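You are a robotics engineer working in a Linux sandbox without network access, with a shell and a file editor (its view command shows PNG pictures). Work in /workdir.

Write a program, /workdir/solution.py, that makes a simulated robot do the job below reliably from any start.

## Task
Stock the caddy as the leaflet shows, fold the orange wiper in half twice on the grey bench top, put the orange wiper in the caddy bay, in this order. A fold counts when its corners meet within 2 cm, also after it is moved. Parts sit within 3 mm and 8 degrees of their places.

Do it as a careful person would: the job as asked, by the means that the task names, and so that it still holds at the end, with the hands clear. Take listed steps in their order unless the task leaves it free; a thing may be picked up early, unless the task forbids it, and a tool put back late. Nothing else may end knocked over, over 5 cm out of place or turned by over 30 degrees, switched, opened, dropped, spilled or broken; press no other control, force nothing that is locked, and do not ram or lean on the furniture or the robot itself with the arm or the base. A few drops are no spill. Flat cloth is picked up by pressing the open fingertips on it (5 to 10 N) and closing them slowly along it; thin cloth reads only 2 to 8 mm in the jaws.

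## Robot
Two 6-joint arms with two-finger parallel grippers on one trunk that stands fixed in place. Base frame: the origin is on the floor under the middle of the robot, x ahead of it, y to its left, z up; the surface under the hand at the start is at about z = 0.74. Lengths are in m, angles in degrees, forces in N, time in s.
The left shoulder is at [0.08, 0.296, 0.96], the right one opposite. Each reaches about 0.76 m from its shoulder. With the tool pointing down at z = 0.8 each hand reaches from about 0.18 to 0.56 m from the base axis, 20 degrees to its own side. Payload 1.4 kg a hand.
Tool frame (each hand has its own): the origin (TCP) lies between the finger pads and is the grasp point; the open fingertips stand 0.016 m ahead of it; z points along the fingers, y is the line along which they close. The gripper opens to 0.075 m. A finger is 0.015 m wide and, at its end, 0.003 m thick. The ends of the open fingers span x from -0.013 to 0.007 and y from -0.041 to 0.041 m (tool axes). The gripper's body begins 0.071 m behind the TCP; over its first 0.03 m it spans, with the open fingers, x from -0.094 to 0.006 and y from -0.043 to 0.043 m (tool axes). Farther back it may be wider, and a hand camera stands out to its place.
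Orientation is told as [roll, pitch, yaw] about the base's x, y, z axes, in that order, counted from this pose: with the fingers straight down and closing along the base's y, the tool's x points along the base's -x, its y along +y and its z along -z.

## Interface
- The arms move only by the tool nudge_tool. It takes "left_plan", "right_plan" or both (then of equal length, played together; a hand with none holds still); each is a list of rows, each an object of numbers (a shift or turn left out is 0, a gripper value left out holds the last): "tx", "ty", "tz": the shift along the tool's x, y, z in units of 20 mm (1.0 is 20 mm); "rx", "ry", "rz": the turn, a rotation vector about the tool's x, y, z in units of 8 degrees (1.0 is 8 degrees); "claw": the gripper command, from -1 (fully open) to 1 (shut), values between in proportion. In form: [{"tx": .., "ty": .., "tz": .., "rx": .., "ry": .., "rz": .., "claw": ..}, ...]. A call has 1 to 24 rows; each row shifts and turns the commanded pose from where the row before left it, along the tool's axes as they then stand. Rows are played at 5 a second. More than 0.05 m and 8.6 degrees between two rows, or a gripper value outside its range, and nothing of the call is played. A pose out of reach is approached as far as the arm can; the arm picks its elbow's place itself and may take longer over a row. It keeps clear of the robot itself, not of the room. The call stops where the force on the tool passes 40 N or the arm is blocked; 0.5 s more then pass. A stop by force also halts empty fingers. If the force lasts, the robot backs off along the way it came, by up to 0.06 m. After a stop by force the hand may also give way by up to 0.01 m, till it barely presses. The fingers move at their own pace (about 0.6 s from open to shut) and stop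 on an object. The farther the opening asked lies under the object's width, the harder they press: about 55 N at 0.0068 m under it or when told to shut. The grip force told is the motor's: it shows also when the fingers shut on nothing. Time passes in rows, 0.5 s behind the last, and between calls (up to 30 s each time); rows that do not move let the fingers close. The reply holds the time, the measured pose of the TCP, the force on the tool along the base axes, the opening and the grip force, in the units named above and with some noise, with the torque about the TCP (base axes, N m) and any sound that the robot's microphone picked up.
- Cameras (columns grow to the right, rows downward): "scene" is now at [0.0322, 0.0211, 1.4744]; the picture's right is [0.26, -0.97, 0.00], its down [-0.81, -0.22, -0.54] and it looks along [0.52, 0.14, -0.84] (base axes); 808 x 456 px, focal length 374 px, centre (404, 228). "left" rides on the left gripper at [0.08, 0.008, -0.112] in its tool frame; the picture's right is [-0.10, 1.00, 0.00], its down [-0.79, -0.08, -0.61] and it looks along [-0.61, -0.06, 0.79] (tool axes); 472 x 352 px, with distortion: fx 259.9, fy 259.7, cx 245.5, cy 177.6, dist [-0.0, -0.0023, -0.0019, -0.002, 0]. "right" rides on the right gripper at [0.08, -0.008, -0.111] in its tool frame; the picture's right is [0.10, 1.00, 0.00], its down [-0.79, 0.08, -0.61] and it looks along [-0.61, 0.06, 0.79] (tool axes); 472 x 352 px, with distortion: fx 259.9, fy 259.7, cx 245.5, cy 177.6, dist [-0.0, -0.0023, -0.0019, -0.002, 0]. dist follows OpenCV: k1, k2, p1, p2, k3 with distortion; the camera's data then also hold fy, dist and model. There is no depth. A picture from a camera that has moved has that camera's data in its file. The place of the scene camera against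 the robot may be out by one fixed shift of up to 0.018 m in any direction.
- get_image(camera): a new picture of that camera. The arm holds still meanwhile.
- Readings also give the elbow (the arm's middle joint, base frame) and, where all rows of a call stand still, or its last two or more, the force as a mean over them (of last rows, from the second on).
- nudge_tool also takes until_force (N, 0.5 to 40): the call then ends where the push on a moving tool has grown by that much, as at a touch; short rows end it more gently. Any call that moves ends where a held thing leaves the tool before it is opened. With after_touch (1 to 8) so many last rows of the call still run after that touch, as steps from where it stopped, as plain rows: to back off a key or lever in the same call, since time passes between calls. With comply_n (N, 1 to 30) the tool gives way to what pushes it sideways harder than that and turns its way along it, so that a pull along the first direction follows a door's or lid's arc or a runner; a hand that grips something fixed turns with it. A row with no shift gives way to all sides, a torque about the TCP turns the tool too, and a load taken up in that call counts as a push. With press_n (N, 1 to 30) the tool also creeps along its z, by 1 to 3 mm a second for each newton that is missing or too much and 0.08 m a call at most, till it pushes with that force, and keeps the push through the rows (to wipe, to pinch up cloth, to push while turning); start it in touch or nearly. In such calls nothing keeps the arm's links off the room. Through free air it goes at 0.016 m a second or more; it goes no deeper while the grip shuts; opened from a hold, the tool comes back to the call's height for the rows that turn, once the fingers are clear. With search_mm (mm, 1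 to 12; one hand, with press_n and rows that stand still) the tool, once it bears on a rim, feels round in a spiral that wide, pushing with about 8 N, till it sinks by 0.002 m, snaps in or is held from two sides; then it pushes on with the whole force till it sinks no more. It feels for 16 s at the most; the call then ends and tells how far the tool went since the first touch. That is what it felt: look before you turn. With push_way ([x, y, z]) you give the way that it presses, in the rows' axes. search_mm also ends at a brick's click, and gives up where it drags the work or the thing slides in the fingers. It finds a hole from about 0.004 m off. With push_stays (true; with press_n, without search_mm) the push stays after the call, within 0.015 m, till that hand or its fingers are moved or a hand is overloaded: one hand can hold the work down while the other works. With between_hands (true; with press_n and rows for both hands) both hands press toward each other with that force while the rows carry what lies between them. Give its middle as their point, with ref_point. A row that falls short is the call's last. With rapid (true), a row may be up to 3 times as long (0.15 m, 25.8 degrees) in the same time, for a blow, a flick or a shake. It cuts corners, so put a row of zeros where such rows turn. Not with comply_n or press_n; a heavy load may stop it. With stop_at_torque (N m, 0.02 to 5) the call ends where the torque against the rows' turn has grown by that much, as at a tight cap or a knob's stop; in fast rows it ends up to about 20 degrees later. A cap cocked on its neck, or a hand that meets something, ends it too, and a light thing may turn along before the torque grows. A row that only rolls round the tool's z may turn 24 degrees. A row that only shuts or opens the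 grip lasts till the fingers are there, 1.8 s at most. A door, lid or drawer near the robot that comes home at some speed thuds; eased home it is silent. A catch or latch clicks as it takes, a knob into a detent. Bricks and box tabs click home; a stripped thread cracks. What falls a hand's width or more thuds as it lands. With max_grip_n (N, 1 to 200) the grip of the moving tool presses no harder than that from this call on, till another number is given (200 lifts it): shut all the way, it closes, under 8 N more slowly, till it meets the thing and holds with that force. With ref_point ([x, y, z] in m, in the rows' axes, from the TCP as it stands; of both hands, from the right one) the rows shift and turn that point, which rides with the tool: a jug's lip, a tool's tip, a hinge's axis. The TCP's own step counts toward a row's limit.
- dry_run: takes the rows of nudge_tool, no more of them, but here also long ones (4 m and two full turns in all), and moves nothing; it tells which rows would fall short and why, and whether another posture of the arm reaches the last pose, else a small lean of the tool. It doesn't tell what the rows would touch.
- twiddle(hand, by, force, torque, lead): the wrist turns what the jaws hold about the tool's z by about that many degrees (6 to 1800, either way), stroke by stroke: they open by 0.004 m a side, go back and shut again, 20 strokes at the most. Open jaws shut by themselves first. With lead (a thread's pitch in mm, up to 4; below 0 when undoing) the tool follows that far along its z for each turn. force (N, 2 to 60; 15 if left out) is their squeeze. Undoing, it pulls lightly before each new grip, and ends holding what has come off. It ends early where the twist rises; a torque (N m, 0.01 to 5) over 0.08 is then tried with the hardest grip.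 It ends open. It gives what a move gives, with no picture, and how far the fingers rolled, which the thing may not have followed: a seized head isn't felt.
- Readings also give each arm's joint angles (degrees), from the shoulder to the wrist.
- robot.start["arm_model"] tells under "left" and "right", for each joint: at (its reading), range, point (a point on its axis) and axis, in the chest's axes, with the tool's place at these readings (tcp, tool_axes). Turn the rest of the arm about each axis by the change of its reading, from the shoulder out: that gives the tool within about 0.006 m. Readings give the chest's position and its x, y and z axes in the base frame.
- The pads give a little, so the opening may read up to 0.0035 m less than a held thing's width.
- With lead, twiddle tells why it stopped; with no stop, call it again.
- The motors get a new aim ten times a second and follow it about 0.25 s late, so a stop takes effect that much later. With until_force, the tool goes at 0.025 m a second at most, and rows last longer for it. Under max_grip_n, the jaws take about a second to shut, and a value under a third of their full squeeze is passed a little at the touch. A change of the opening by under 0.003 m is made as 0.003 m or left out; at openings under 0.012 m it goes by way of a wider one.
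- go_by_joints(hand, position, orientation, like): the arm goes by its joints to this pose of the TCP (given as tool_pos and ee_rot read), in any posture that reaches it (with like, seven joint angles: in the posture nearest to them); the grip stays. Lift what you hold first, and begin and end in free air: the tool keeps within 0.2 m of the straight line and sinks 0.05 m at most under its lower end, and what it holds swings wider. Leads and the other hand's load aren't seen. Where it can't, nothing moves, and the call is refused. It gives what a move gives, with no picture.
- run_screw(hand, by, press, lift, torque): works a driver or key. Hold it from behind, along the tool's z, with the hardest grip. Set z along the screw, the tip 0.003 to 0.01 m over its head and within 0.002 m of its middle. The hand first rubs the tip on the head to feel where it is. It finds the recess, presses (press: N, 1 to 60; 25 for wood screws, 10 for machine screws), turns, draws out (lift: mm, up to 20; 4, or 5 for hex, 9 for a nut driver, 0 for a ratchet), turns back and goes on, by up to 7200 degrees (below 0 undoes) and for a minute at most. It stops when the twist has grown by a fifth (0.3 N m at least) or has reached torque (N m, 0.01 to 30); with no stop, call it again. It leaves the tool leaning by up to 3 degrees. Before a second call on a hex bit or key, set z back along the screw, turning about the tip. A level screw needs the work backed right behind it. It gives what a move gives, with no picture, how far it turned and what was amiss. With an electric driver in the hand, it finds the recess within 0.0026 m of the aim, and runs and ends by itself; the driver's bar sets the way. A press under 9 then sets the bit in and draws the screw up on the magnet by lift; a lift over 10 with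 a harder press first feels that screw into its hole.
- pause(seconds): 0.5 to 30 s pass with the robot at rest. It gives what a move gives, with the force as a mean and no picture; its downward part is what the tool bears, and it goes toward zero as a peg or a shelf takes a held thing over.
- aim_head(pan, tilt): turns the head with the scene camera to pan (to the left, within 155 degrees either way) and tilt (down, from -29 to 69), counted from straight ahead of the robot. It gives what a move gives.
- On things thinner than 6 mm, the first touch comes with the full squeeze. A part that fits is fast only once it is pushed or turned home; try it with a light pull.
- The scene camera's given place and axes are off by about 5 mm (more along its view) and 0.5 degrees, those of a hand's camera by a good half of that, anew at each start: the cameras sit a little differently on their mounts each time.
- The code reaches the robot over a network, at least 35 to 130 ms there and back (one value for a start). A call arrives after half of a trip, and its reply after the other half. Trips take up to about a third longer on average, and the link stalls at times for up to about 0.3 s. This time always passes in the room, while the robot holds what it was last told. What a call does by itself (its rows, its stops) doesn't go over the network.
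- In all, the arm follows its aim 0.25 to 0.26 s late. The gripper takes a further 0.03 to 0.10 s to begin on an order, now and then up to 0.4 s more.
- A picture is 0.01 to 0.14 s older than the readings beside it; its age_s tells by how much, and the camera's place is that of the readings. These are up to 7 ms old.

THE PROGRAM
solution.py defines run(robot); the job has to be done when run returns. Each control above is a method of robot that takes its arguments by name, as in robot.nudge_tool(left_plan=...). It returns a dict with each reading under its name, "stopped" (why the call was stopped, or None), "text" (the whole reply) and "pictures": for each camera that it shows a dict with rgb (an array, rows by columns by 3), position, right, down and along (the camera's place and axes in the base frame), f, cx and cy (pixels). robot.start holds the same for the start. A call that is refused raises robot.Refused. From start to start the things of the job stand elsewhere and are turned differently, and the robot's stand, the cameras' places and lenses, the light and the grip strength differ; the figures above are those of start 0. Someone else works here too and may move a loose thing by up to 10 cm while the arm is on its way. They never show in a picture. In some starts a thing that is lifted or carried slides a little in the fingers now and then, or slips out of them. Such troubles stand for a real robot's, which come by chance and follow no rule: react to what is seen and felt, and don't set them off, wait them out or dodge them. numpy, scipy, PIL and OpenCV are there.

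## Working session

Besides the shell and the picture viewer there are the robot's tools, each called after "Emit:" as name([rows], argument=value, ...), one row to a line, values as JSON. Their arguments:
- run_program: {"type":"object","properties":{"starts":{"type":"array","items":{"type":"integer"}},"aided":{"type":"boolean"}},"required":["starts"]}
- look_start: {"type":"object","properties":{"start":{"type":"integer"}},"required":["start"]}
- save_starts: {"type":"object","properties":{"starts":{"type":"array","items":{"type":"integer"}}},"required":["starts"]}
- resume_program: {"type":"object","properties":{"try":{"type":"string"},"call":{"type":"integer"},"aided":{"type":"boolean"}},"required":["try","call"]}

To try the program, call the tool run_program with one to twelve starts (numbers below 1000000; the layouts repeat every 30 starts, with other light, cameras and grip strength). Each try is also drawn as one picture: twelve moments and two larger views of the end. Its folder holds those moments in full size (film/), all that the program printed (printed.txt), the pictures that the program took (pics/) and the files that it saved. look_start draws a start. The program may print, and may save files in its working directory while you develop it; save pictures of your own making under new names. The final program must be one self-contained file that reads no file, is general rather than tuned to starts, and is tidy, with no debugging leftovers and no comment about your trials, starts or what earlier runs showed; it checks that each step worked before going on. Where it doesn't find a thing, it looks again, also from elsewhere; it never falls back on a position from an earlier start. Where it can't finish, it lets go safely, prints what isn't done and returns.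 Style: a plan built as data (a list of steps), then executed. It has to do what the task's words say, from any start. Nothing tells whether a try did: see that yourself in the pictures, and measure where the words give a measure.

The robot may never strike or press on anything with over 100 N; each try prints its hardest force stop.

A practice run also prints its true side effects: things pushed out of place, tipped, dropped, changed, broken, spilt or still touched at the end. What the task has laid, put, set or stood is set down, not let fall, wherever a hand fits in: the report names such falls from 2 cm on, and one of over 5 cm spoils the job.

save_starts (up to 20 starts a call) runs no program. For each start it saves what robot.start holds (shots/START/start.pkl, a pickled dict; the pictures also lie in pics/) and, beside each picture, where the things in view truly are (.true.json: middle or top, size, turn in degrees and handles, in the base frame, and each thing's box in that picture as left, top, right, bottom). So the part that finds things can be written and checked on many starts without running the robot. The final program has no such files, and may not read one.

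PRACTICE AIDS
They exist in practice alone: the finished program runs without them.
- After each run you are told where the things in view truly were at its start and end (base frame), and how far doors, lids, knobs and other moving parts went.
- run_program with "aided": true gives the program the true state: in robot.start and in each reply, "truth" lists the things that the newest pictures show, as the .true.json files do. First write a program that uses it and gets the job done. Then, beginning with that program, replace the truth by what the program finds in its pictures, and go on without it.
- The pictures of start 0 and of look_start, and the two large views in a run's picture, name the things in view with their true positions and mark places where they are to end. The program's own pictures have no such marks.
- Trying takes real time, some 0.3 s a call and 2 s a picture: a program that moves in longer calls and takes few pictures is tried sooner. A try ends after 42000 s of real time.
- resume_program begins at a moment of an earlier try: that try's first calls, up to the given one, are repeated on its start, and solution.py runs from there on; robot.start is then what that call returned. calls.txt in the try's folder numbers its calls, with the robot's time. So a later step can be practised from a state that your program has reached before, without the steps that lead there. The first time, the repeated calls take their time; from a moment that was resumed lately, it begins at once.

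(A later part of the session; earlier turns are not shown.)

```bash
cd /workdir/dev; cat src/40_room.py src/60_wiper.py src/64_spreading.py; cat dbg.py c29.py c31.py L.sh
```

```text
# ---------------------------------------------------------------- keeping clear

# Balls along an arm: shares of shoulder, elbow and the two wrist points, and the radius.
ARM_BALLS = np.array([(0, 1 - s, s, 0, 0.045) for s in np.linspace(0, 1.06, 6)] + [(0, 0, 0.3, 0.7, 0.042)])
WRIST_MOTOR = 0.055, 0.03
TRUNK = (-0.3, -0.44, 0.825), (0.166, 0.44, 0.94)
# The leaflet's frame stands in the middle of its lower edge and leans back with it.
LEAFLET_LEAN, LEAFLET_BOX = 35.0, ((0, -0.215, -0.02), (0.3, 0.215, 0.33))
TWEAKS = np.array(list(product(range(-70, 71, 10), range(-70, 71, 10), (-30, 0, 30))), float)


def other(hand):
    return "left" if hand == "right" else "right"


def box_distance(points, low, high):
    outside = np.maximum(np.subtract(low, points), points - high)
    return np.linalg.norm(np.maximum(outside, 0), axis=-1) + np.minimum(outside.max(-1), 0)


def arm_balls(hand, points, axes, opening):
    """Middles and radii of balls that fill hand and arm at these tool points and axes."""
    balls = hand_balls(hand, opening)
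    joints = arm_points(hand, solve_arm(hand, points, axes)[0])
    root, _, first, second = np.moveaxis(joints, -2, 0)
    motor = second + WRIST_MOTOR[0] * unit(np.cross(second - first, np.cross(UP, root - arm_root(hand))))
    middles = [points[..., None, :] + balls[:, :3] @ np.swapaxes(axes, -1, -2), ARM_BALLS[:, :4] @ joints, motor[..., None, :]]
    return np.concatenate(middles, -2), np.r_[balls[:, 3], ARM_BALLS[:, 4], WRIST_MOTOR[1]]


def balls_at(hand, pose, opening=0.04):
    return arm_balls(hand, pose[:3, 3], pose[:3, :3], opening)


def balls_apart(balls, others):
    """The least gap between an arm in many postures and the other one, with the berth that the robot keeps."""
    (middles, radii), (other_middles, other_radii) = balls, others
    berth = np.select([radii > 0.04, radii > 0.025], [0.02, 0.008])
    gaps = (cdist(middles.reshape(-1, 3), other_middles) - other_radii - berth).min(1)
    return (gaps.reshape(middles.shape[:-1]) - radii - berth).min(-1)


@dataclass
class Room:
    """What stands on and around the bench."""

    caddy: np.ndarray
    front: float
    wall: float
    leaflet: np.ndarray
    parts: dict = field(default_factory=dict)

    def distance(self, points, but=None):
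        """How far points are from everything other than the bench top."""
        local = carry(np.linalg.inv(self.caddy), points)
        outer = box_distance(local, np.r_[-CADDY_HALF, 0], np.r_[CADDY_HALF, DECK_Z])
        bay = box_distance(local - BAY_MIDDLE, (-BAY_HALF, -BAY_HALF, 0), (BAY_HALF, BAY_HALF, 2))
        gaps = [np.maximum(outer, -bay), self.wall - points[..., 1], box_distance(points, *TRUNK),
                box_distance(carry(np.linalg.inv(self.leaflet), points), *LEAFLET_BOX)]
        return np.min(gaps + [part.distance(points) for kind, part in self.parts.items() if kind != but], 0)

    def clearance(self, balls, but=None):
        """The least gap that balls leave; the fingers' small ones may come down to the bench."""
        middles, radii = balls
        above = np.where(radii > 0.0075, middles[..., 2] - BENCH_Z, np.inf)
        return (np.minimum(self.distance(middles, but), above) - radii).min(-1)


def crowding(gaps, wanted):
    """A cost that is nothing at the wanted gap and steep toward no gap."""
    return 30 * (np.maximum(wanted - gaps, 0) / wanted) ** 2 + 300 * (gaps < 0.15 * wanted)


def plan_track(room, hand, wishes, others, opening, free_end, berth):
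    """Poses that keep the wished fingertip places, turned as little as reach and clearance need.

    The first wish is where the hand is; others lists the other arm's balls at each wish.
    """
    turns = Rotation.from_rotvec(TWEAKS, degrees=True).as_matrix()
    changes = cdist(TWEAKS, TWEAKS, "sqeuclidean") / 20**2
    sizes = (TWEAKS**2).sum(1) / 35**2
    total, layers = np.where(sizes > 0, np.inf, 0), []
    for wish, beside in zip(wishes[1:], others[1:]):
        axes = turns @ wish[:3, :3]
        points = tip_of(wish) - tip_in(axes)
        fits = in_reach(hand, points, axes, spare=0.012, room=6)
        costs = sizes + 2000 + 5000 * np.maximum(0.012 - solve_arm(hand, points, axes)[1], 0)
        if fits.any():
            balls = arm_balls(hand, points[fits], axes[fits], opening)
            costs[fits] = (sizes[fits] + crowding(room.clearance(balls), 0.02 + berth)
                           + crowding(balls_apart(balls, beside) - 0.01, 0.025 + 2 * berth))
        through = total[:, None] + changes
        layers.append((through.argmin(0), points, axes))
        total = through.min(0) + costs
    choice, track = total.argmin() if free_end else sizes.argmin(), []
    dbg('track', hand, len(wishes), round(total[choice], 1))  #dbg
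    for before, points, axes in reversed(layers):
        track.insert(0, pose_of(points[choice], axes[choice]))
        choice = before[choice]
    return track


def plan_tracks(rig, room, wishes, free_end, jaws, berth):
    """Tracks for one hand or both through equally many wished poses."""
    count = len(next(iter(wishes.values())))
    tracks = {hand: [arm.pose] + list(wishes.get(hand, [arm.pose] * count)) for hand, arm in rig.arms.items()}
    for hand in wishes:
        beside = [balls_at(other(hand), pose) for pose in tracks[other(hand)]]
        widest = max(rig.arms[hand].opening, jaws.get(hand, 0))
        tracks[hand][1:] = plan_track(room, hand, tracks[hand], beside, widest, free_end, berth)
    return {hand: tracks[hand][1:] for hand in wishes}


def follow(rig, room, wishes, free_end=True, **options):
    """Take hands through wished poses; where the robot refuses a posture, go on with a wider berth."""
    for berth in (0.0, 0.015, 0.03):
        tracks = plan_tracks(rig, room, wishes, free_end, options.get("jaws", {}), berth)
        stopped = rig.move(tracks, **options)
        if stopped != "out of reach":
            break
        done = np.argmin(sum(cdist([tip_of(pose) for pose in way], [tip_of(rig.arms[hand].pose)])
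                             for hand, way in wishes.items()))
        wishes = {hand: way[done:] for hand, way in wishes.items()}
    if stopped or max(gap(rig.arms[hand].pose, track[-1])[0] for hand, track in tracks.items()) > 0.03:
        raise Trouble(f"a move was cut short ({stopped or 'out of reach'})")


def heading_for(hand, pose):
    """The tool's heading if it were stood upright, counted from the way that its arm points."""
    x, z = pose[:3, 0], pose[:3, 2]
    radial = heading_of(pose[:3, 3] - arm_root(hand))
    return radial + wrapped(heading_of(-x - x[2] / (1 - z[2]) * (z - UP)) - radial)


def turning(hand, start, end, share):
    """Axes part of the way between two poses, going round by the side that the wrist allows."""
    first, last = heading_for(hand, start), heading_for(hand, end)
    untwisted = blend(start @ turn_about_z(first), end @ turn_about_z(last), share)
    return (untwisted @ turn_about_z(-first - share * (last - first)))[:3, :3]


def tip_in(axes):
    """The point between the fingertips' rear edges, at the height of their lowest point, from the TCP."""
    return axes @ (FINGER_END + [0.007, 0, 0]) - UP * 0.015 * np.maximum(axes[..., 2:, 0], 0)


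def tip_of(pose):
    return pose[:3, 3] + tip_in(pose[:3, :3])


def at_tip(tip, axes):
    return pose_of(tip - tip_in(axes), axes)


def arch(hand, start, end, height, count=8):
    """Wished poses that rise to a height, cross over and come down."""
    first, last = tip_of(start), tip_of(end)
    tops = [at_height(tip, max(tip[2], height)) for tip in (first, last)]
    shares = np.linspace(0, 1, count - 1)
    return [at_tip(tops[0] + share * (tops[1] - tops[0]), turning(hand, start, end, share)) for share in shares] + [end]


def travel(rig, room, goals, height=BENCH_Z + 0.13, **options):
    ways = {hand: arch(hand, rig.arms[hand].pose, goal, height) for hand, goal in goals.items()}
    follow(rig, room, ways, free_end=False, **options)


# ---------------------------------------------------------------- seeing the wiper

WIPER_SIDE = 0.292
WIPER_Z = BENCH_Z + 0.002
WIPER_CHART = Chart((0.10, -0.85), (0.90, 0.40), 0.001)


def wiper_cover(view):
    """For each pixel the share that the wiper takes up."""
    red, green, blue = np.moveaxis(view.smooth + 5, -1, 0)
    orange = (red > 2.0 * blue) & (red > 1.45 * green) & (green > 1.15 * blue)
    core = ndimage.binary_opening(orange, np.ones((4, 4)))
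    if core.sum() < 250:
        raise Trouble("the wiper is not seen")
    warm = view.rgb[..., 0] - view.rgb[..., 2]
    usual = blurred(warm * core, 4) / np.maximum(blurred(core, 4), 1e-6)
    usual = np.where(ndimage.binary_dilation(core, iterations=12), usual, np.inf)
    return np.where(core, 1, np.clip(warm / np.maximum(usual, 0.5 * np.median(warm[core])), 0, 1)).astype(np.float32)


@dataclass
class Corner:
    """Where two straight stretches of an outline meet: their directions from there, their lengths."""

    point: np.ndarray
    ways: np.ndarray
    lengths: np.ndarray
    blunt: float
    index: int

    @property
    def angle(self):
        return np.degrees(np.arccos(self.ways[0] @ self.ways[1]))


def line_through(points):
    """The middle and direction of the line that fits points, and their greatest distance from it."""
    offsets = points - points.mean(0)
    way = np.linalg.svd(offsets, full_matrices=False)[2][0]
    return points.mean(0), way * np.sign(way @ offsets[-1]), np.abs(np.cross(offsets, way)[:, 2]).max()


def crossing(a, a_way, b, b_way):
    return a + a_way * np.cross(b - a, b_way)[2] / np.cross(a_way, b_way)[2]


class Outline:
    """The wiper's outline as if it all lay at one height, counter-clockwise from above.

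    With near, it is the outline of the piece that shows most around that point.
    """

    def __init__(self, view, near=None, z=WIPER_Z):
        pixels = view.project(WIPER_CHART.points(z))
        self.seen = view.inside(pixels, 0)
        if view.tool is not None:
            self.seen &= ~cover(view, view.pose, (view.tool, view.opening), grow=3)(pixels)
        mask = (view.sample(pixels, blurred(wiper_cover(view), 0.5)) > 0.5) & self.seen
        around = True if near is None else np.linalg.norm(WIPER_CHART.points(near[2]) - near, axis=-1) < 0.07
        self.mask = ndimage.binary_fill_holes(largest_patch(mask, around))
        if self.mask.sum() < 1000:
            raise Trouble("the wiper is not on the bench")
        border = cv2.findContours(self.mask.astype(np.uint8), cv2.RETR_EXTERNAL, cv2.CHAIN_APPROX_NONE)[0][0]
        places = ndimage.gaussian_filter1d(WIPER_CHART.place(border[:, 0, ::-1]), 1.5, axis=0, mode="wrap")
        run = np.cumsum(np.linalg.norm(places - np.roll(places, 1, 0), axis=1))
        even = np.arange(0, run[-1], 0.001)
        self.points = np.c_[np.stack([np.interp(even, run, each) for each in places.T], 1), np.full(len(even), z)]
        self.sure = WIPER_CHART.read(ndimage.minimum_filter(self.seen, 7), self.points) > 0.5
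        self.sure &= ~view.hidden(self.points)
        self.area = self.mask.sum() * WIPER_CHART.cell**2
        self.middle = at_height(WIPER_CHART.place(np.argwhere(self.mask).mean(0)), z)

    def farthest(self, heading):
        return self.points[(self.points @ level(heading)).argmax()]

    @cached_property
    def depth(self):
        return ndimage.distance_transform_edt(self.mask) * WIPER_CHART.cell

    @cached_property
    def corners(self):
        before, after = (unit(np.roll(self.points, shift, 0) - self.points) for shift in (20, -20))
        bend = np.degrees(np.arctan2(np.cross(-before, after)[:, 2], -(before * after).sum(1)))
        corners = []
        for index in np.flatnonzero((bend == ndimage.maximum_filter1d(bend, 41, mode="wrap")) & (bend > 45)):
            sides = [(index + way * np.arange(8, 320)) % len(bend) for way in (1, -1)]
            if not all(self.sure[side[5:22]].all() for side in sides):
                continue
            lengths = [max(n for n in range(20, 313, 4) if n == 20 or line_through(self.points[side[:n]])[2] < 0.004)
                       for side in sides]
            (a, a_way, _), (b, b_way, _) = (line_through(self.points[side[:min(n, 50)]]) for side, n in zip(sides, lengths))
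            point = crossing(a, a_way, b, b_way)
            corners.append(Corner(point, np.array([a_way, b_way]), (np.array(lengths) + 8) / 1000,
                                  np.linalg.norm(self.points - point, axis=1).min(), index))
        return corners

    @cached_property
    def frame(self):
        """The corners of the four straight lines that fit best, counter-clockwise."""
        corners = np.c_[cv2.boxPoints(cv2.minAreaRect(self.points[:, :2].astype(np.float32))), [self.middle[2]] * 4]
        corners = corners[np.argsort(heading_of(corners - self.middle))]
        for reach in (0.04, 0.015, 0.008):
            lines = []
            for start, side in zip(corners, np.roll(corners, -1, 0) - corners):
                share = (self.points - start) @ side / (side @ side)
                near = (np.abs(share - 0.5) < 0.42) & (np.abs(np.cross(self.points - start, unit(side))[:, 2]) < reach)
                lines.append(line_through(self.points[near])[:2] if near.sum() > 20 else (start, unit(side)))
            corners = np.array([crossing(*lines[k - 1], *lines[k]) for k in range(4)])
        return corners

    def misfit(self, length, width):
        """By how much the outline departs from a rectangle of this size."""
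        sides = np.roll(self.frame, -1, 0) - self.frame
        lengths = np.linalg.norm(sides, axis=1)
        outside = np.cross(self.points[:, None] - self.frame, unit(sides))[..., 2].max(1)
        skew = abs(unit(sides[0] - sides[2]) @ (sides[1] - sides[3])) / 2
        dbg('misfit', lengths, round(outside.max(), 4), round(outside.min(), 4), round(skew, 4))  #dbg
        return max(min(np.abs(lengths - np.roll([length, width] * 2, k)).max() for k in (0, 1)),
                   outside.max(), -outside.min() / 2, skew / 2)


def corners_seen(views, near, inward, within):
    """The square corners that pictures show near a point, with the cloth on their inward side."""
    corners = []
    for view in views:
        with suppress(Trouble):
            found = [corner for corner in Outline(view, near).corners if np.linalg.norm(corner.point - near) < within
                     and abs(corner.angle - 90) < 30 and unit(corner.ways.sum(0)) @ unit(inward) > 0.8]
            dbg('seen', view.n, [(c.point[:2], round(c.angle), c.lengths, round(c.blunt, 3)) for c in found])  #dbg
            corners += found
    return corners


# ---------------------------------------------------------------- spreading the wiper out

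SIDE_GAP = 0.04


def working_corner(room):
    """Where the near left corner of the wiper is to lie: beside the caddy, in reach of both hands."""
    return np.array([max(room.front + 0.025, 0.25), min(room.caddy[1, 3] - CADDY_HALF[1] - SIDE_GAP, 0), WIPER_Z])


def pleats_near(room, outline, corner):
    """For each direction the pleat nearest to a corner that has both fingertips on the cloth."""
    point = outline.points[corner.index]
    places = Chart(point - 0.1, point + 0.1, 0.002).points(WIPER_Z).reshape(-1, 3)
    places[:, 0] = np.maximum(places[:, 0], room.front + 0.03)
    pinches = []
    for way in level(heading_of(corner.ways.sum(0)) + np.arange(-75, 90, 30)):
        draw = way * PLEAT_OPENING / 2
        inside = np.minimum(*(WIPER_CHART.read(outline.depth, places + side * draw) for side in (-1, 1)))
        costs = np.linalg.norm(places - point, axis=1) + 5 * np.maximum(0.011 - inside, 0)
        pinches.append(Pinch(places[costs.argmin()], way, draw=PLEAT_OPENING / 2, cost=costs.min() / 0.01))
    return pinches


def confirm_cloth(rig, holds):
    """Check from above that the cloth still lies under the fingertips."""
    for hand, hold in holds.items():
        depth = Outline(rig.look(hand), hold.pinch.place).depth
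        if WIPER_CHART.read(depth, [hold.pinch.place])[0] <= 0:
            raise Trouble("the wiper is not where it was")


def trail(ends, way, length):
    """Fingertip tracks along a way that lay hanging cloth of this length out behind their ends."""
    stations = [(length + 0.035, length + 0.015), (length - 0.01, length - 0.02)]
    stations += [(1.1 * up - 0.016, up) for up in line(length - 0.02, 0.015, 5)]
    return {hand: [end - back * way + up * UP for back, up in stations] for hand, end in ends.items()}


def lay_out(rig, room, holds, way, length):
    """Lay hanging cloth out by drawing it along a way until the hands can set it down in these holds."""
    tracks = trail({hand: hold.pinch.at(0) for hand, hold in holds.items()}, way, length)
    axes = {hand: hold.axes for hand, hold in holds.items()}
    carry_wiper(rig, room, {hand: track[0] for hand, track in tracks.items()}, axes)
    rig.look('scene'); W('hanging')  #dbg
    lead_wiper(rig, room, {hand: track[1:] for hand, track in tracks.items()}, axes)
    set_down(rig, holds)


def holds_onto(room, holds, ends, turn):
    """Holds that set cloth down at end points, turned as nearly by an angle as the hands can."""
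    return choose_holds(room, {
        hand: [replace(hold.pinch.moved(taking(hold.pinch.at(0), turn + more, ends[hand])),
                       cost=(more / 15) ** 2) for more in (0, -20, 20, -45, 45, -90, 90)] for hand, hold in holds.items()})


def pleat_corners(rig, room, holds):
    hover_over(rig, room, holds, 0.04)
    confirm_cloth(rig, holds)
    return close_on(rig, holds)


def drop_along(rig, room, ends, axes, way, length):
    """Draw hanging cloth out along a way and let go of it just over the bench."""
    tracks = trail(ends, way, length)
    carry_wiper(rig, room, {hand: track[0] for hand, track in tracks.items()}, axes)
    rig.look('scene'); W('hanging')  #dbg
    lead_wiper(rig, room, {hand: track[1:] for hand, track in tracks.items()}, axes)
    let_go(rig, room)


def tip_cost(room, corner):
    """How little a tip of the outline promises to be one of the cloth's own corners."""
    return (corner.blunt / 0.01 + min(abs(corner.angle - 90), abs(corner.angle - 45) + 15) / 20
            + 0.03 / corner.lengths.min() + 5 * (corner.point[0] < room.front))


def draw_out(rig, room, outline, chance):
    """Lift the cloth by one tip and lay it out lengthwise, which brings other corners to light."""
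    corner = min(outline.corners, key=lambda each: tip_cost(room, each) + chance())
    pleat_corners(rig, room, choose_holds(room, {"right": pleats_near(room, outline, corner)}))
    drop_along(rig, room, {"right": working_corner(room) + [0.1, -0.04, 0]}, {"right": tool_axes(20, 20)}, level(90), 0.36)


def pair_cost(room, outline, left, right):
    """How little two tips promise to be the ends of one hem, with the cloth beyond it."""
    span = right.point - left.point
    count = (right.index - left.index) % len(outline.points)
    rims = np.split(np.roll(outline.points, -left.index, 0) - left.point, [count])
    bulges = [np.abs(np.cross(rim, unit(span))[:, 2]).max() for rim in rims]
    length = np.linalg.norm(span)
    hem = min(bulges) / 0.015 + abs(length - WIPER_SIDE) / 0.02 + 2 * (bulges[0] > bulges[1])
    return min(hem, 8 + (0.4 - length) / 0.03) + tip_cost(room, left) + tip_cost(room, right)


def shake_out(rig, room, outline, chance):
    """Lift the cloth by two tips and lay it out; the corners that hung free then lie nearest."""
    pairs = sorted(permutations(outline.corners, 2), key=lambda pair: pair_cost(room, outline, *pair) + chance())
    for left, right in pairs:
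        span = right.point - left.point
        turn = wrapped(-90 - heading_of(span))
        if np.linalg.norm(span) > 0.18 and abs(turn) < 110 and np.linalg.norm((left.point - arm_root("left"))[:2]) < 0.7:
            dbg('pair', left.point[:2], right.point[:2], round(pair_cost(room, outline, left, right), 1), round(turn))  #dbg
            with suppress(Trouble):
                holds = choose_holds(room, {"left": pleats_near(room, outline, left), "right": pleats_near(room, outline, right)})
                break
    else:
        return draw_out(rig, room, outline, chance)
    holds = pleat_corners(rig, room, holds)
    span = np.linalg.norm(np.subtract(*tips(rig).values()))
    start = working_corner(room) + [0.015, -0.02, 0]
    if pair_cost(room, outline, left, right) < 2.5 and outline.area > 0.06:
        ends = {"left": start + [0.02, 0, 0], "right": start + [0.02, -span, 0]}
        lay_out(rig, room, holds_onto(room, holds, ends, turn), level(180), 0.255)
        return park(rig, room)
    top = start + 0.33 * UP
    axes = {hand: tool_axes(heading_of(top - arm_root(hand)) / 2, 30) for hand in SIDE}
    carry_wiper(rig, room, {"left": top, "right": top - (span - 0.005) * level(90)}, axes)
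    span = stretch(rig, 0.37)
    drop_along(rig, room, {"left": start + [0.24, 0, 0], "right": start + [0.24, 0.004 - span, 0]}, axes, level(0), 0.27)
# ---- dev only
import pickle as _pk, time as _time, os as _os
np.set_printoptions(precision=4, suppress=True, linewidth=200)
class _D: n=0; t0=_time.time(); truth={}; calls=0; time=0; on=True; last=None; tag=''
def dbg(*a):
    if _D.on: print(f'[{_time.time()-_D.t0:.0f}s c{_D.calls} t{_D.time}]',*a,file=open('log.txt','a'))
    else: print(*a)
def dbg_move(rig,hand,reply,options):
    arm=rig.arms[hand]
    print(f'c{_D.calls} t{reply["time"]}',hand,'at',arm.point,'off',np.round((arm.read[:3,3]-pose_at(hand,arm.aim)[:3,3])*1e3,1),np.round(arm.angles-arm.aim,2),'F',arm.force,'open',arm.opening,options,reply['stopped'],
          [l for l in reply['text'].split('\n') if not l.startswith(('left_','right_','time:','chest','head pan')) and 'joints allow' not in l],file=open('moves.txt','a'))
def dbg_view(rig,camera,view):
    d=dict(vars(view)); d['rgb']=np.clip(np.round(view.rgb),0,255).astype(np.uint8)
    view.n=_D.n
    _pk.dump(dict(view=d,cam=camera,truth=_D.truth,calls=_D.calls),open(f'v{_D.n:03d}_{camera}.pkl','wb')); _D.n+=1
def dbg_save(name,**k):
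    if _D.on: _pk.dump(k,open(f's{_D.n:03d}_{name}.pkl','wb'))
def dbg_img(name,im):
    if _D.on: cv2.imwrite(f'i{_D.n:03d}_{name}.png',np.clip(im,0,255).astype(np.uint8)[...,::-1])
class Rec:
    def __init__(s,r):
        s._r=r; s.start=r.start; s.Refused=r.Refused; s._t(r.start)
    def _t(s,rep):
        _D.last=rep; _D.time=rep.get('time',_D.time)
        _D.truth={**_D.truth,**{t['name']:t for t in rep.get('truth') or []}}
    def __getattr__(s,n):
        def f(**k):
            rep=getattr(s._r,n)(**k); _D.calls+=1; s._t(rep); return rep
        return f
def load_view(f):
    d=_pk.load(open(f,'rb')); v=View.__new__(View); vars(v).update(d['view']); v.rgb=v.rgb.astype(np.float32); v.truth=d['truth']; v.cam=d['cam']; v.calls=d['calls']; return v
def start_sig(robot):
    p=robot.start['pictures']; return tuple(np.round(np.r_[p['scene']['position'],robot.start['head pan, tilt']],3).tolist())
def dev_setup(robot,park=True):
    rig=Rig(robot); sig=start_sig(robot) if 'left' in robot.start.get('pictures',{}) else None
    if park:
        rig.swing({h:park_pose(h) for h in SIDE}); rig.take(robot.aim_head(pan=0,tilt=57))
    if sig in _CAL or (sig is None and _USE):
        c=_CAL[sig or _USE]
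        for h,a in rig.arms.items(): a.errors,a.camera_error=map(np.array,c['arms'][h])
        rig.scene_error=np.array(c['scene']); caddy=np.array(c['caddy'])
    else:
        view=rig.look('scene'); seen=find_caddy(view)
        caddy=calibrate(rig,dev_room(seen))
        rig.scene_error=fit_scene_camera(view,caddy,seen)
    dbg_save('cal',sig=sig,caddy=caddy,arms={h:(a.errors,a.camera_error) for h,a in rig.arms.items()},scene=rig.scene_error)
    _D.caddy=caddy
    return rig,caddy
def mine(points): return np.array(points)
def W(tag=''):
    if 'orange wiper' not in _D.truth: return
    w=_D.truth['orange wiper']; c=mine(w['own_corners']); dbg('wiper',tag,np.round(c,3).tolist(),w['lies_open'],w['top_z'],'sides',np.round(np.linalg.norm(c-np.roll(c,1,0),axis=1),3)); return c
def dev_room(caddy):
    cx,cy=caddy[:2,3]
    lx,ly=_D.truth['leaflet']['centre'][:2] if 'leaflet' in _D.truth else (cx+0.35,cy-0.08)
    return Room(caddy,cx-0.19,cy+0.385,pose_of([lx,ly,BENCH_Z])@turn_about_z(_D.truth['leaflet']['yaw']+90 if 'leaflet' in _D.truth else 0)@small_motion([-0.097,0,0,0,np.radians(LEAFLET_LEAN),0]),{**{k:Part(k,at_height(carry(caddy,k.socket),BAY_Z)) for k in KINDS},**{k.name:Part(k,at_height(_D.truth[k.name]['centre'],BENCH_Z)) for k in KINDS if k.name in _D.truth}})
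def FE(tag):
    c=W(tag)
    if c is None: return
    d=lambda i,j:np.linalg.norm(c[i]-c[j]); dbg(tag,'fold1 err',np.round(min([d(0,1),d(2,3)],[d(0,3),d(1,2)],key=max),4),'all',round(max(d(i,j) for i in range(4) for j in range(i)),4))
def survey(rig,tag):
    o=Outline(rig.look('scene')); dbg('#',tag,round(o.area,4)); dbg('tips',[(np.round(c.point[:2],3).tolist(),round(c.angle),c.lengths.tolist(),round(float(c.blunt),3)) for c in o.corners]); FE('# '+tag); return o
def run(robot):
    rig,caddy=dev_setup(robot,park=False); room=dev_room(caddy)
    o=survey(rig,'flat'); o.misfit(WIPER_SIDE,WIPER_SIDE)
    fold_first(rig,room,o); park(rig,room); o=survey(rig,'strip'); dbg('misfit',o.misfit(WIPER_SIDE,HALF_SIDE))
    fold_second(rig,room,o); o=survey(rig,'square'); dbg('misfit',o.misfit(HALF_SIDE,HALF_SIDE))
def run(robot):
    rig,caddy=dev_setup(robot,park=False); room=dev_room(caddy)
    o=survey(rig,'strip'); dbg('misfit',o.misfit(WIPER_SIDE,HALF_SIDE))
    fold_second(rig,room,o); o=survey(rig,'square'); dbg('misfit',o.misfit(HALF_SIDE,HALF_SIDE))
#!/bin/bash
# L.sh RUN [cols] [scale] [lo] [hi] [filter]
cd /workdir/dev; grep -v "] track .* [0-9]\{1,2\}\.[0-9]$" ../runs/$1/log.txt | grep -v "${X:-zzz}" | grep -v '^    ~\|^    \^' | sed 's/np.float64//g; s/array//g; s/\[[0-9]*s c/[c/' | cut -c1-${C:-230}; python3 mv.py $1 ${4:-0} ${5:-999} ${2:-5} ${3:-1} $6
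```

```bash
cd /workdir/dev; python3 - <<'E'
import re
p='src/62_handling.py'; s=open(p).read()
s=s.replace('''    gather all plies. The second finger stays put over the last stretch, twice as long as draw.
    facing, if given, tells which way round the hand has to stand.''','''    gather all plies. The hand moves by drift while the last of the opening closes. facing, if given,
    tells which way round the hand has to stand.''')
s=s.replace("    draw: float = 0.0\n","    drift: np.ndarray = field(default_factory=lambda: np.zeros(3))\n")
s=s.replace("return self.place + self.way * max(self.draw - opening / 2, 0)","return self.place + self.drift * max(1 - opening / PLEAT_OPENING, 0)")
s=s.replace("way=turn @ self.way,\n","way=turn @ self.way, drift=turn @ self.drift,\n")
s=s.replace('''    options = [[(hold, balls_at(hand, hold.pose(0), hold.pinch.opening - 2 * hold.pinch.draw)) for hold in some]
               for hand, some in zip(pinches, options)]''','''    options = [[(hold, [balls_at(hand, hold.pose(each), each) for each in (0, hold.pinch.opening)]) for hold in some]
               for hand, some in zip(pinches, options)]''')
s=s.replace("cost += crowding(balls_apart(*balls) - 0.012, 0.025)","cost += crowding(min(map(balls_apart, *balls)) - 0.012, 0.025)")
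s=s.replace('''((each < 2 * hold.pinch.draw + 0.004) * min(0.55, 30 * each) * hold.pinch.way - UP)''','''((each < PLEAT_OPENING + 0.004) * min(0.55, 30 * each) * unit(hold.pinch.drift) - UP)''')
s=s.replace("\n\n\n\n\ndef let_go","\n\n\ndef let_go")
open(p,'w').write(s)
p='src/64_spreading.py'; s=open(p).read()
s=s.replace("way, draw=PLEAT_OPENING / 2, cost","way, drift=draw, cost")
open(p,'w').write(s)
p='src/66_folding.py'; s=open(p).read()
s=s.replace("replace(pinch, draw=PLEAT_OPENING / 2)","replace(pinch, drift=pinch.way * PLEAT_OPENING / 2)")
s=s.replace("way, GATHER_OPENING, facing=facing)","way, GATHER_OPENING,\n                     GATHER_DRIFT * self.ways[hand][0], facing)")
s=s.replace("GATHER, GATHER_OPENING, GATHER_ANGLE = 0.022, 0.066, np.radians(37)","GATHER, GATHER_OPENING, GATHER_ANGLE, GATHER_DRIFT = 0.022, 0.066, np.radians(37), 0.013")
s=s.replace("self.astride(hand, up).place - ahead","self.astride(hand, up).at(0) - ahead")
s=s.replace('''    holds = choose_holds(room, hem.pinches())
    hover_over(rig, room, holds, 0.04)
    if len(hem.seen_in(rig.look_round(), 0.018)[1]) < 2:
        dbg("a corner of the wiper is not where it was")
    close_on(rig, holds)
''','''    hover_over(rig, room, choose_holds(room, hem.pinches()), 0.04)
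    seen, shown = hem.seen_in([rig.look(hand) for hand in SIDE], 0.018)
    if not shown:
        raise Trouble("the wiper is not where it was")
    close_on(rig, choose_holds(room, Hem.straight(seen.corners, hem.inward).pinches()))
''')
open(p,'w').write(s)
E
sed -n 180,188p ../runs/074_start25/calls.txt | cut -c1-100; grep -n "strip" ../runs/074_start25/log.txt | cut -c1-200; python3 build.py c31.py 25; cat mv.py crop.py | head -60
```

```text
180 320.9 s nudge_tool
181 321.0 s get_image
182 321.0 s get_image
183 323.4 s nudge_tool
184 329.3 s nudge_tool
185 329.4 s get_image
186 337.2 s nudge_tool
187 337.2 s get_image
188 337.3 s get_image
33:[138s c31 t329.3] # strip 0.0413
35:[138s c31 t329.3] wiper # strip [[0.595, -0.421, 0.741], [0.605, -0.413, 0.748], [0.329, -0.313, 0.741], [0.329, -0.311, 0.742]] 0.48 0.763 sides [0.288 0.015 0.294 0.002]
36:[138s c31 t329.3] # strip fold1 err [0.0146 0.0022] all 0.2943
import sys,pickle,cv2,numpy as np,glob
from mont import mont
def vimg(f,box=None):
    d=pickle.load(open(f,'rb')); im=d['view']['rgb'][...,::-1]
    if d['cam']!='scene': im=cv2.resize(np.ascontiguousarray(im[::-1,::-1]),(348,260),interpolation=cv2.INTER_AREA)
    else: im=im[100:360,320:668] if box is None else im[box[1]:box[3],box[0]:box[2]]
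    im=np.ascontiguousarray(im); cv2.putText(im,f.split('/')[-1][:-4],(3,12),0,0.45,(0,0,255),1); return im
if __name__=='__main__':
    lo,hi=int(sys.argv[2]),int(sys.argv[3]); cols=int(sys.argv[4]); sc=float(sys.argv[5]); ims=[]
    for run in sys.argv[1].split(','):
        fs=[f for f in sorted(glob.glob(f'../runs/{run}/v*.pkl')) if lo<=int(f.split('/')[-1][1:4])<=hi and (len(sys.argv)<7 or sys.argv[6] in f)]
        ims+=[vimg(f) for f in fs]; ims+=[ims[0]*0]*(-len(ims)%cols)
    mont(ims,'../view/v.png',cols,sc)
from lib import *
import sys,glob
run=sys.argv[1]; ims=[]; S=float(sys.argv[3]) if len(sys.argv)>3 else 2; cols=int(sys.argv[4]) if len(sys.argv)>4 else 4
for n in sys.argv[2].split(','):
    v=load_view(glob.glob(f'../runs/{run}/v{int(n):03d}_*.pkl')[0]); im=v.rgb[::-1,::-1] if v.cam!='scene' else v.rgb
    im=im[110:290,120:340] if v.cam!='scene' else cv2.resize(im[150:420,330:660],(220,180),interpolation=cv2.INTER_AREA)
    im=cv2.resize(np.ascontiguousarray(im),None,fx=S,fy=S,interpolation=cv2.INTER_CUBIC); im=np.clip(im*1.25,0,255).astype(np.uint8)[...,::-1].copy(); cv2.putText(im,n,(2,14),0,0.5,(0,255,0)); ims.append(im)
while len(ims)%cols: ims.append(ims[0]*0)
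cv2.imwrite('../view/v.png',np.vstack([np.hstack(ims[i:i+cols]) for i in range(0,len(ims),cols)]))
```

Emit:
resume_program(try="074_start25", call=184, aided=true)

```text
start 25: the program ran to its end; ended at 338 s after 4 calls; force stops 0; side effects: none; picture: runs/075_start25/film.png
truly, at the start (base frame, m): oil bottle middle [0.507, 0.265, 0.784], turned -85.0 degrees; spirit bottle middle [0.41, 0.229, 0.778], turned -69.0 degrees; grease pot middle [0.462, 0.385, 0.764], turned 4.0 degrees; polish bottle middle [0.58, 0.252, 0.774], turned -128.0 degrees; swab tube middle [0.555, 0.142, 0.78], turned 46.0 degrees; brass brush middle [0.453, 0.217, 0.781], turned -90.0 degrees; go gauge middle [0.301, 0.254, 0.773], turned -85.0 degrees; loupe middle [0.197, 0.29, 0.761], turned 62.0 degrees; no-go gauge middle [0.254, 0.328, 0.773], turned -67.0 degrees; bristle brush middle [0.225, 0.215, 0.781], turned -93.0 degrees; orange wiper middle [0.373, -0.197, 0.763], its own corners [[0.375, -0.222, 0.741], [0.304, -0.263, 0.741], [0.411, -0.177, 0.748], [0.425, -0.092, 0.741]], 23% lying open; grey bench top top [0.498, -0.16, 0.74], turned -90.0 degrees; caddy bay top [0.298, 0.055, 0.744], turned -90.0 degrees; care caddy middle [0.348, 0.055, 0.752], turned -90.0 degrees; leaflet middle [0.707, -0.02, 0.873], turned -88.0 degrees
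truly, at the end (base frame, m): oil bottle middle [0.507, 0.265, 0.784], turned -85.0 degrees; spirit bottle middle [0.41, 0.229, 0.778], turned -69.0 degrees; grease pot middle [0.462, 0.385, 0.764], turned 4.0 degrees; polish bottle middle [0.58, 0.252, 0.774], turned -128.0 degrees; swab tube middle [0.555, 0.142, 0.78], turned 46.0 degrees; brass brush middle [0.453, 0.217, 0.781], turned -90.0 degrees; bristle brush middle [0.225, 0.215, 0.781], turned -93.0 degrees; orange wiper middle [0.486, -0.305, 0.744], its own corners [[0.595, -0.421, 0.741], [0.605, -0.413, 0.748], [0.329, -0.313, 0.741], [0.329, -0.311, 0.742]], 48% lying open; grey bench top top [0.498, -0.16, 0.74], turned -90.0 degrees; caddy bay top [0.298, 0.055, 0.744], turned -90.0 degrees; care caddy middle [0.348, 0.055, 0.752], turned -90.0 degrees; leaflet middle [0.707, -0.02, 0.873], turned -88.0 degrees
```

```bash
cd /workdir/dev; R=$(ls ../runs | tail -1); echo $R; X='seen\|track' C=260 ./L.sh $R 5 1
```

```text
075_start25
[c1 t329.3] # strip 0.0413
[c1 t329.3] tips [([0.324, -0.316], 95, [0.184, 0.124], 0.005), ([0.603, -0.426], 88, [0.08, 0.28], 0.009), ([0.66, -0.313], 85, [0.044, 0.064], 0.009), ([0.379, -0.195], 101, [0.128, 0.248], 0.004)]
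[c1 t329.3] wiper # strip [[0.595, -0.421, 0.741], [0.605, -0.413, 0.748], [0.329, -0.313, 0.741], [0.329, -0.311, 0.742]] 0.48 0.763 sides [0.288 0.015 0.294 0.002]
[c1 t329.3] # strip fold1 err [0.0146 0.0022] all 0.2943
[c1 t329.3] misfit [0.2952 0.135  0.3003 0.1433] 0.0045 -0.007 0.0081
[c1 t329.3] misfit 0.010976475127450924
[c1 t329.3] end [ 16.  36.  27.  22.  17.  29.  28.  23.  18.  30.  29.  24.  22. 202. 204.  22.  17.  32.  30.  23.  28.  30.  31.  24. 201. 202. 204.  27. 202. 204. 205.  22. 203. 204. 206.  24.] {'left': ([ 0.3404, -0.1054,  0.742 ]), 'right': ([ 0.315 , -0
[c1 t329.3] chosen 8.6 [(-63, 50, ([ 0.353 , -0.1234])), (43, 45, ([ 0.333 , -0.2366]))]
[c1 t329.3] chosen 34.2 [(-77, 45, ([ 0.3863, -0.2098])), (29, 45, ([ 0.3408, -0.3124]))]
[c4 t337.4] hem {'left': ([ 0.3783, -0.1893,  0.742 ]), 'right': ([ 0.3313, -0.3096,  0.742 ])} ['right']
[c4 t337.4]  ~~~~^^^^^^^^^^^^
  File "solution.py", line 1998, in run
    fold_second(rig,room,o); o=survey(rig,'square'); dbg('misfit',o.misfit(HALF_SIDE,HALF_SIDE))
  File "solution.py", line 1927, in fold_second
    fold_in_half(rig, room, hem_toward(outline, 165), folding_end(room, False))
  File "solution.py", line 1866, in fold_in_half
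    take_hem(rig, room, hem)
  File "solution.py", line 1860, in take_hem
                  ~~~~~~~~~~~~^^^^^^^^^^^^^^^^^^^^^^^^^^^^^^^^^^^^^^^^^^^^^^^^^^^^^^^^
  File "solution.py", line 1531, in choose_holds
    raise Trouble("the hands cannot take the wiper where it lies")
<run_path>.Trouble: the hands cannot take the wiper where it lies
```

View /workdir/view/v.png

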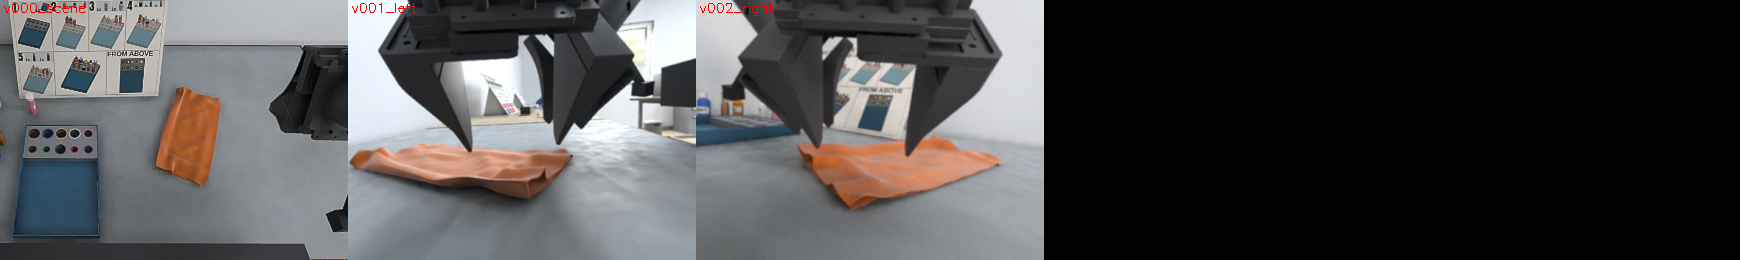

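```bash
cd /workdir/dev; python3 - <<'E'
p='src/62_handling.py'; s=open(p).read()
s=s.replace("The hand moves by drift while the last of the opening closes.","The hand moves by drift while its fingers close.")
s=s.replace("max(1 - opening / PLEAT_OPENING, 0)","max(1 - opening / self.opening, 0)")
s=s.replace("((each < PLEAT_OPENING + 0.004) * min(0.55, 30 * each) * unit(hold.pinch.drift) - UP)","(min(0.55, 30 * each) * unit(hold.pinch.drift) - UP)")
open(p,'w').write(s)
p='src/66_folding.py'; s=open(p).read()
a=s.index("# Gathering a corner"); b=s.index("# Where a gathered")
s=s[:a]+'''# Gathering a corner: where the open fingertips stand, along the hem and into the cloth.
ASTRIDE = np.array([[-0.009, 0.049], [0.025, -0.010]])
'''+s[b:]
a=s.index("    def astride"); b=s.index("    def pinches")
s=s[:a]+'''    def astride(self, hand, up=0.0):
        """The pinch that gathers all plies of a corner without pulling the hem lengthwise."""
        first, second = at_height(self.corners[hand], BENCH_Z + up) + ASTRIDE @ self.ways[hand]
        along, way = self.ways[hand][0], second - first
        return Pinch((first + second) / 2, unit(way), np.linalg.norm(way), along * (way @ along) / 2, along)

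'''+s[b:]
open(p,'w').write(s)
E
python3 build.py c31.py 25; cat rooms.py | head -20; cat > t1.py <<'E'
from lib import *
import lib; lib._D.on=False
from rooms import *
room=room_of(25)
hem=Hem.straight({'left':np.array([0.3783,-0.1893,0.742]),'right':np.array([0.3313,-0.3096,0.742])},level(-20))
h=choose_holds(room,hem.pinches())
for o in (0.068,0.034,0): print(o,balls_apart(*[balls_at(k,v.pose(o),o) for k,v in h.items()]))
folding_end(room,False)
E
python3 t1.py
```

```text
from lib import *
import lib,json,glob
def truth(n):
    t={}
    for f in glob.glob(f'../shots/{n}/pics/000_*.true.json'): t.update({x['name']:x for x in json.load(open(f))['things']})
    return t
CX={25:(.348,.055),22:(.398,.055),**dict.fromkeys((1,19,26),(.398,.105)),**dict.fromkeys((2,9,14,15,16,28),(.448,.055)),**dict.fromkeys((4,11,12,13,21),(.448,.105)),0:(.448,.155),20:(.448,.155),5:(.448,.205),7:(.448,.205),**dict.fromkeys((10,17,23,24,27),(.498,.055)),**dict.fromkeys((3,8,18),(.498,.105)),6:(.498,.155),29:(.498,.155)}
def room_of(n,stocked=True):
    t=truth(n); lib._D.truth={k:v for k,v in t.items() if k=='leaflet' or not stocked}
    if 'leaflet' not in t: lib._D.truth['leaflet']=dict(centre=[CX[n][0]+0.295,CX[n][1]-0.1],yaw=-90)
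    return dev_room(pose_of([*CX[n],0]))
chosen 25.3 [(-81, 40, array([ 0.3936, -0.2038])), (39, 50, array([ 0.3524, -0.3092]))]
0.068 0.030335453489782224
0.034 0.030335453489782224
0 0.02211985226102823
end [  8.  16.  18.  13.   9.  17.  19.  14.  10.  18.  20.  15.   9.  16.  18.  14.  16.  17.  19.  15. 203. 204.  37.  16. 201. 202.  51.  13. 202. 204. 205.  14. 203. 204. 206.  24.] {'left': array([ 0.3404, -0.105 ,  0.742 ]), 'right': array([ 0.315 , -0.2488,  0.742 ])}
```

Emit:
resume_program(try="074_start25", call=184, aided=true)

```text
start 25: the program ran to its end; ended at 384 s after 37 calls; force stops 0; side effects: none; picture: runs/076_start25/film.png
truly, at the start (base frame, m): oil bottle middle [0.507, 0.265, 0.784], turned -85.0 degrees; spirit bottle middle [0.41, 0.229, 0.778], turned -69.0 degrees; grease pot middle [0.462, 0.385, 0.764], turned 4.0 degrees; polish bottle middle [0.58, 0.252, 0.774], turned -128.0 degrees; swab tube middle [0.555, 0.142, 0.78], turned 46.0 degrees; brass brush middle [0.453, 0.217, 0.781], turned -90.0 degrees; go gauge middle [0.301, 0.254, 0.773], turned -85.0 degrees; loupe middle [0.197, 0.29, 0.761], turned 62.0 degrees; no-go gauge middle [0.254, 0.328, 0.773], turned -67.0 degrees; bristle brush middle [0.225, 0.215, 0.781], turned -93.0 degrees; orange wiper middle [0.373, -0.197, 0.763], its own corners [[0.375, -0.222, 0.741], [0.304, -0.263, 0.741], [0.411, -0.177, 0.748], [0.425, -0.092, 0.741]], 23% lying open; grey bench top top [0.498, -0.16, 0.74], turned -90.0 degrees; caddy bay top [0.298, 0.055, 0.744], turned -90.0 degrees; care caddy middle [0.348, 0.055, 0.752], turned -90.0 degrees; leaflet middle [0.707, -0.02, 0.873], turned -88.0 degrees
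truly, at the end (base frame, m): oil bottle middle [0.507, 0.265, 0.784], turned -85.0 degrees; spirit bottle middle [0.41, 0.229, 0.778], turned -69.0 degrees; grease pot middle [0.462, 0.385, 0.764], turned 4.0 degrees; polish bottle middle [0.58, 0.252, 0.774], turned -128.0 degrees; swab tube middle [0.555, 0.142, 0.78], turned 46.0 degrees; brass brush middle [0.453, 0.217, 0.781], turned -90.0 degrees; go gauge middle [0.301, 0.254, 0.773], turned -85.0 degrees; loupe middle [0.197, 0.29, 0.761], turned 62.0 degrees; no-go gauge middle [0.254, 0.328, 0.773], turned -67.0 degrees; bristle brush middle [0.225, 0.215, 0.781], turned -93.0 degrees; orange wiper middle [0.426, -0.178, 0.747], its own corners [[0.351, -0.25, 0.745], [0.34, -0.215, 0.741], [0.347, -0.219, 0.753], [0.351, -0.231, 0.754]], 27% lying open; grey bench top top [0.498, -0.16, 0.74], turned -90.0 degrees; caddy bay top [0.298, 0.055, 0.744], turned -90.0 degrees
```

```bash
cd /workdir/dev; R=$(ls ../runs | tail -1); echo $R; X='seen\|track\|tips\|end \[' C=260 ./L.sh $R 5 1
```

```text
076_start25
[c1 t329.3] # strip 0.0413
[c1 t329.3] wiper # strip [[0.595, -0.421, 0.741], [0.605, -0.413, 0.748], [0.329, -0.313, 0.741], [0.329, -0.311, 0.742]] 0.48 0.763 sides [0.288 0.015 0.294 0.002]
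[c1 t329.3] # strip fold1 err [0.0146 0.0022] all 0.2943
[c1 t329.3] misfit [0.295  0.135  0.3005 0.1433] 0.0044 -0.0069 0.008
[c1 t329.3] misfit 0.010997232859978306
[c1 t329.3] chosen 6.6 [(-70, 45, ([ 0.3582, -0.1167])), (50, 45, ([ 0.3356, -0.2447]))]
[c1 t329.3] chosen 12.8 [(-84, 40, ([ 0.3927, -0.2044])), (36, 45, ([ 0.3415, -0.3209]))]
[c4 t337.1] hem {'left': ([ 0.3781, -0.1892,  0.742 ]), 'right': ([ 0.3302, -0.3084,  0.742 ])} ['right']
[c4 t337.1] chosen 26.4 [(-82, 40, ([ 0.3932, -0.2039])), (38, 50, ([ 0.3513, -0.3083]))]
[c8 t342.7] touch {'left': (([-2.2,  2.5,  0.5]), ([-0.5,  2.1,  6.3])), 'right': (([-1. ,  1.8,  0.4]), ([-0.5, -0.2,  6. ]))}
[c13 t349.5] closed [0.0024, 0.0038]
[c13 t349.5] wiper closed [[0.563, -0.429, 0.741], [0.582, -0.418, 0.748], [0.341, -0.307, 0.757], [0.338, -0.307, 0.757]] 0.42 0.768 sides [0.256 0.023 0.265 0.003]
[c16 t356.3] wiper hanging [[0.24, -0.216, 0.789], [0.252, -0.207, 0.785], [0.227, -0.225, 1.049], [0.225, -0.226, 1.05]] 0.08 1.06 sides [0.262 0.016 0.266 0.002]
[c20 t360.2] hem {'left': ([ 0.3634, -0.0906,  0.742 ]), 'right': ([ 0.3246, -0.2443,  0.742 ])} ['left', 'right']
[c20 t360.2] wiper top [[0.324, -0.243, 0.745], [0.321, -0.209, 0.741], [0.41, -0.259, 0.936], [0.408, -0.259, 0.936]] 0.23 0.949 sides [0.209 0.034 0.22  0.002]
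[c24 t365.0] hem {'left': ([ 0.3816, -0.087 ,  0.742 ]), 'right': ([ 0.3532, -0.2474,  0.742 ])} ['left', 'right']
[c24 t365.0] chosen 8.4 [(-70, 35, ([ 0.3979, -0.1066])), (50, 50, ([ 0.3752, -0.2346]))]
[c29 t372.6] touch {'left': (([-1.2,  0.6,  0.6]), ([-0.1, -2. ,  0.1])), 'right': (([-2.4,  0.4, -1.5]), ([1.5, 0.9, 1.1]))}
[c31 t372.6] wiper placed [[0.351, -0.248, 0.744], [0.346, -0.215, 0.741], [0.362, -0.232, 0.76], [0.36, -0.233, 0.761]] 0.25 0.774 sides [0.024 0.034 0.03  0.002]
[c31 t372.6] placed fold1 err [0.0244 0.0301] all 0.0335
[c34 t375.7] wiper opened [[0.351, -0.25, 0.745], [0.339, -0.216, 0.741], [0.35, -0.225, 0.755], [0.355, -0.234, 0.756]] 0.27 0.772 sides [0.02  0.036 0.02  0.01 ]
[c34 t375.7] opened fold1 err [0.0198 0.0199] all 0.0363
[c37 t383.8] # square 0.0234
[c37 t383.8] wiper # square [[0.351, -0.25, 0.745], [0.34, -0.215, 0.741], [0.347, -0.219, 0.753], [0.351, -0.231, 0.754]] 0.27 0.769 sides [0.021 0.037 0.014 0.013]
[c37 t383.8] # square fold1 err [0.021  0.0145] all 0.0369
[c37 t383.8] misfit [0.1502 0.1485 0.1561 0.1602] 0.0029 -0.0139 0.0017
[c37 t383.8] misfit 0.01423766287789438
```

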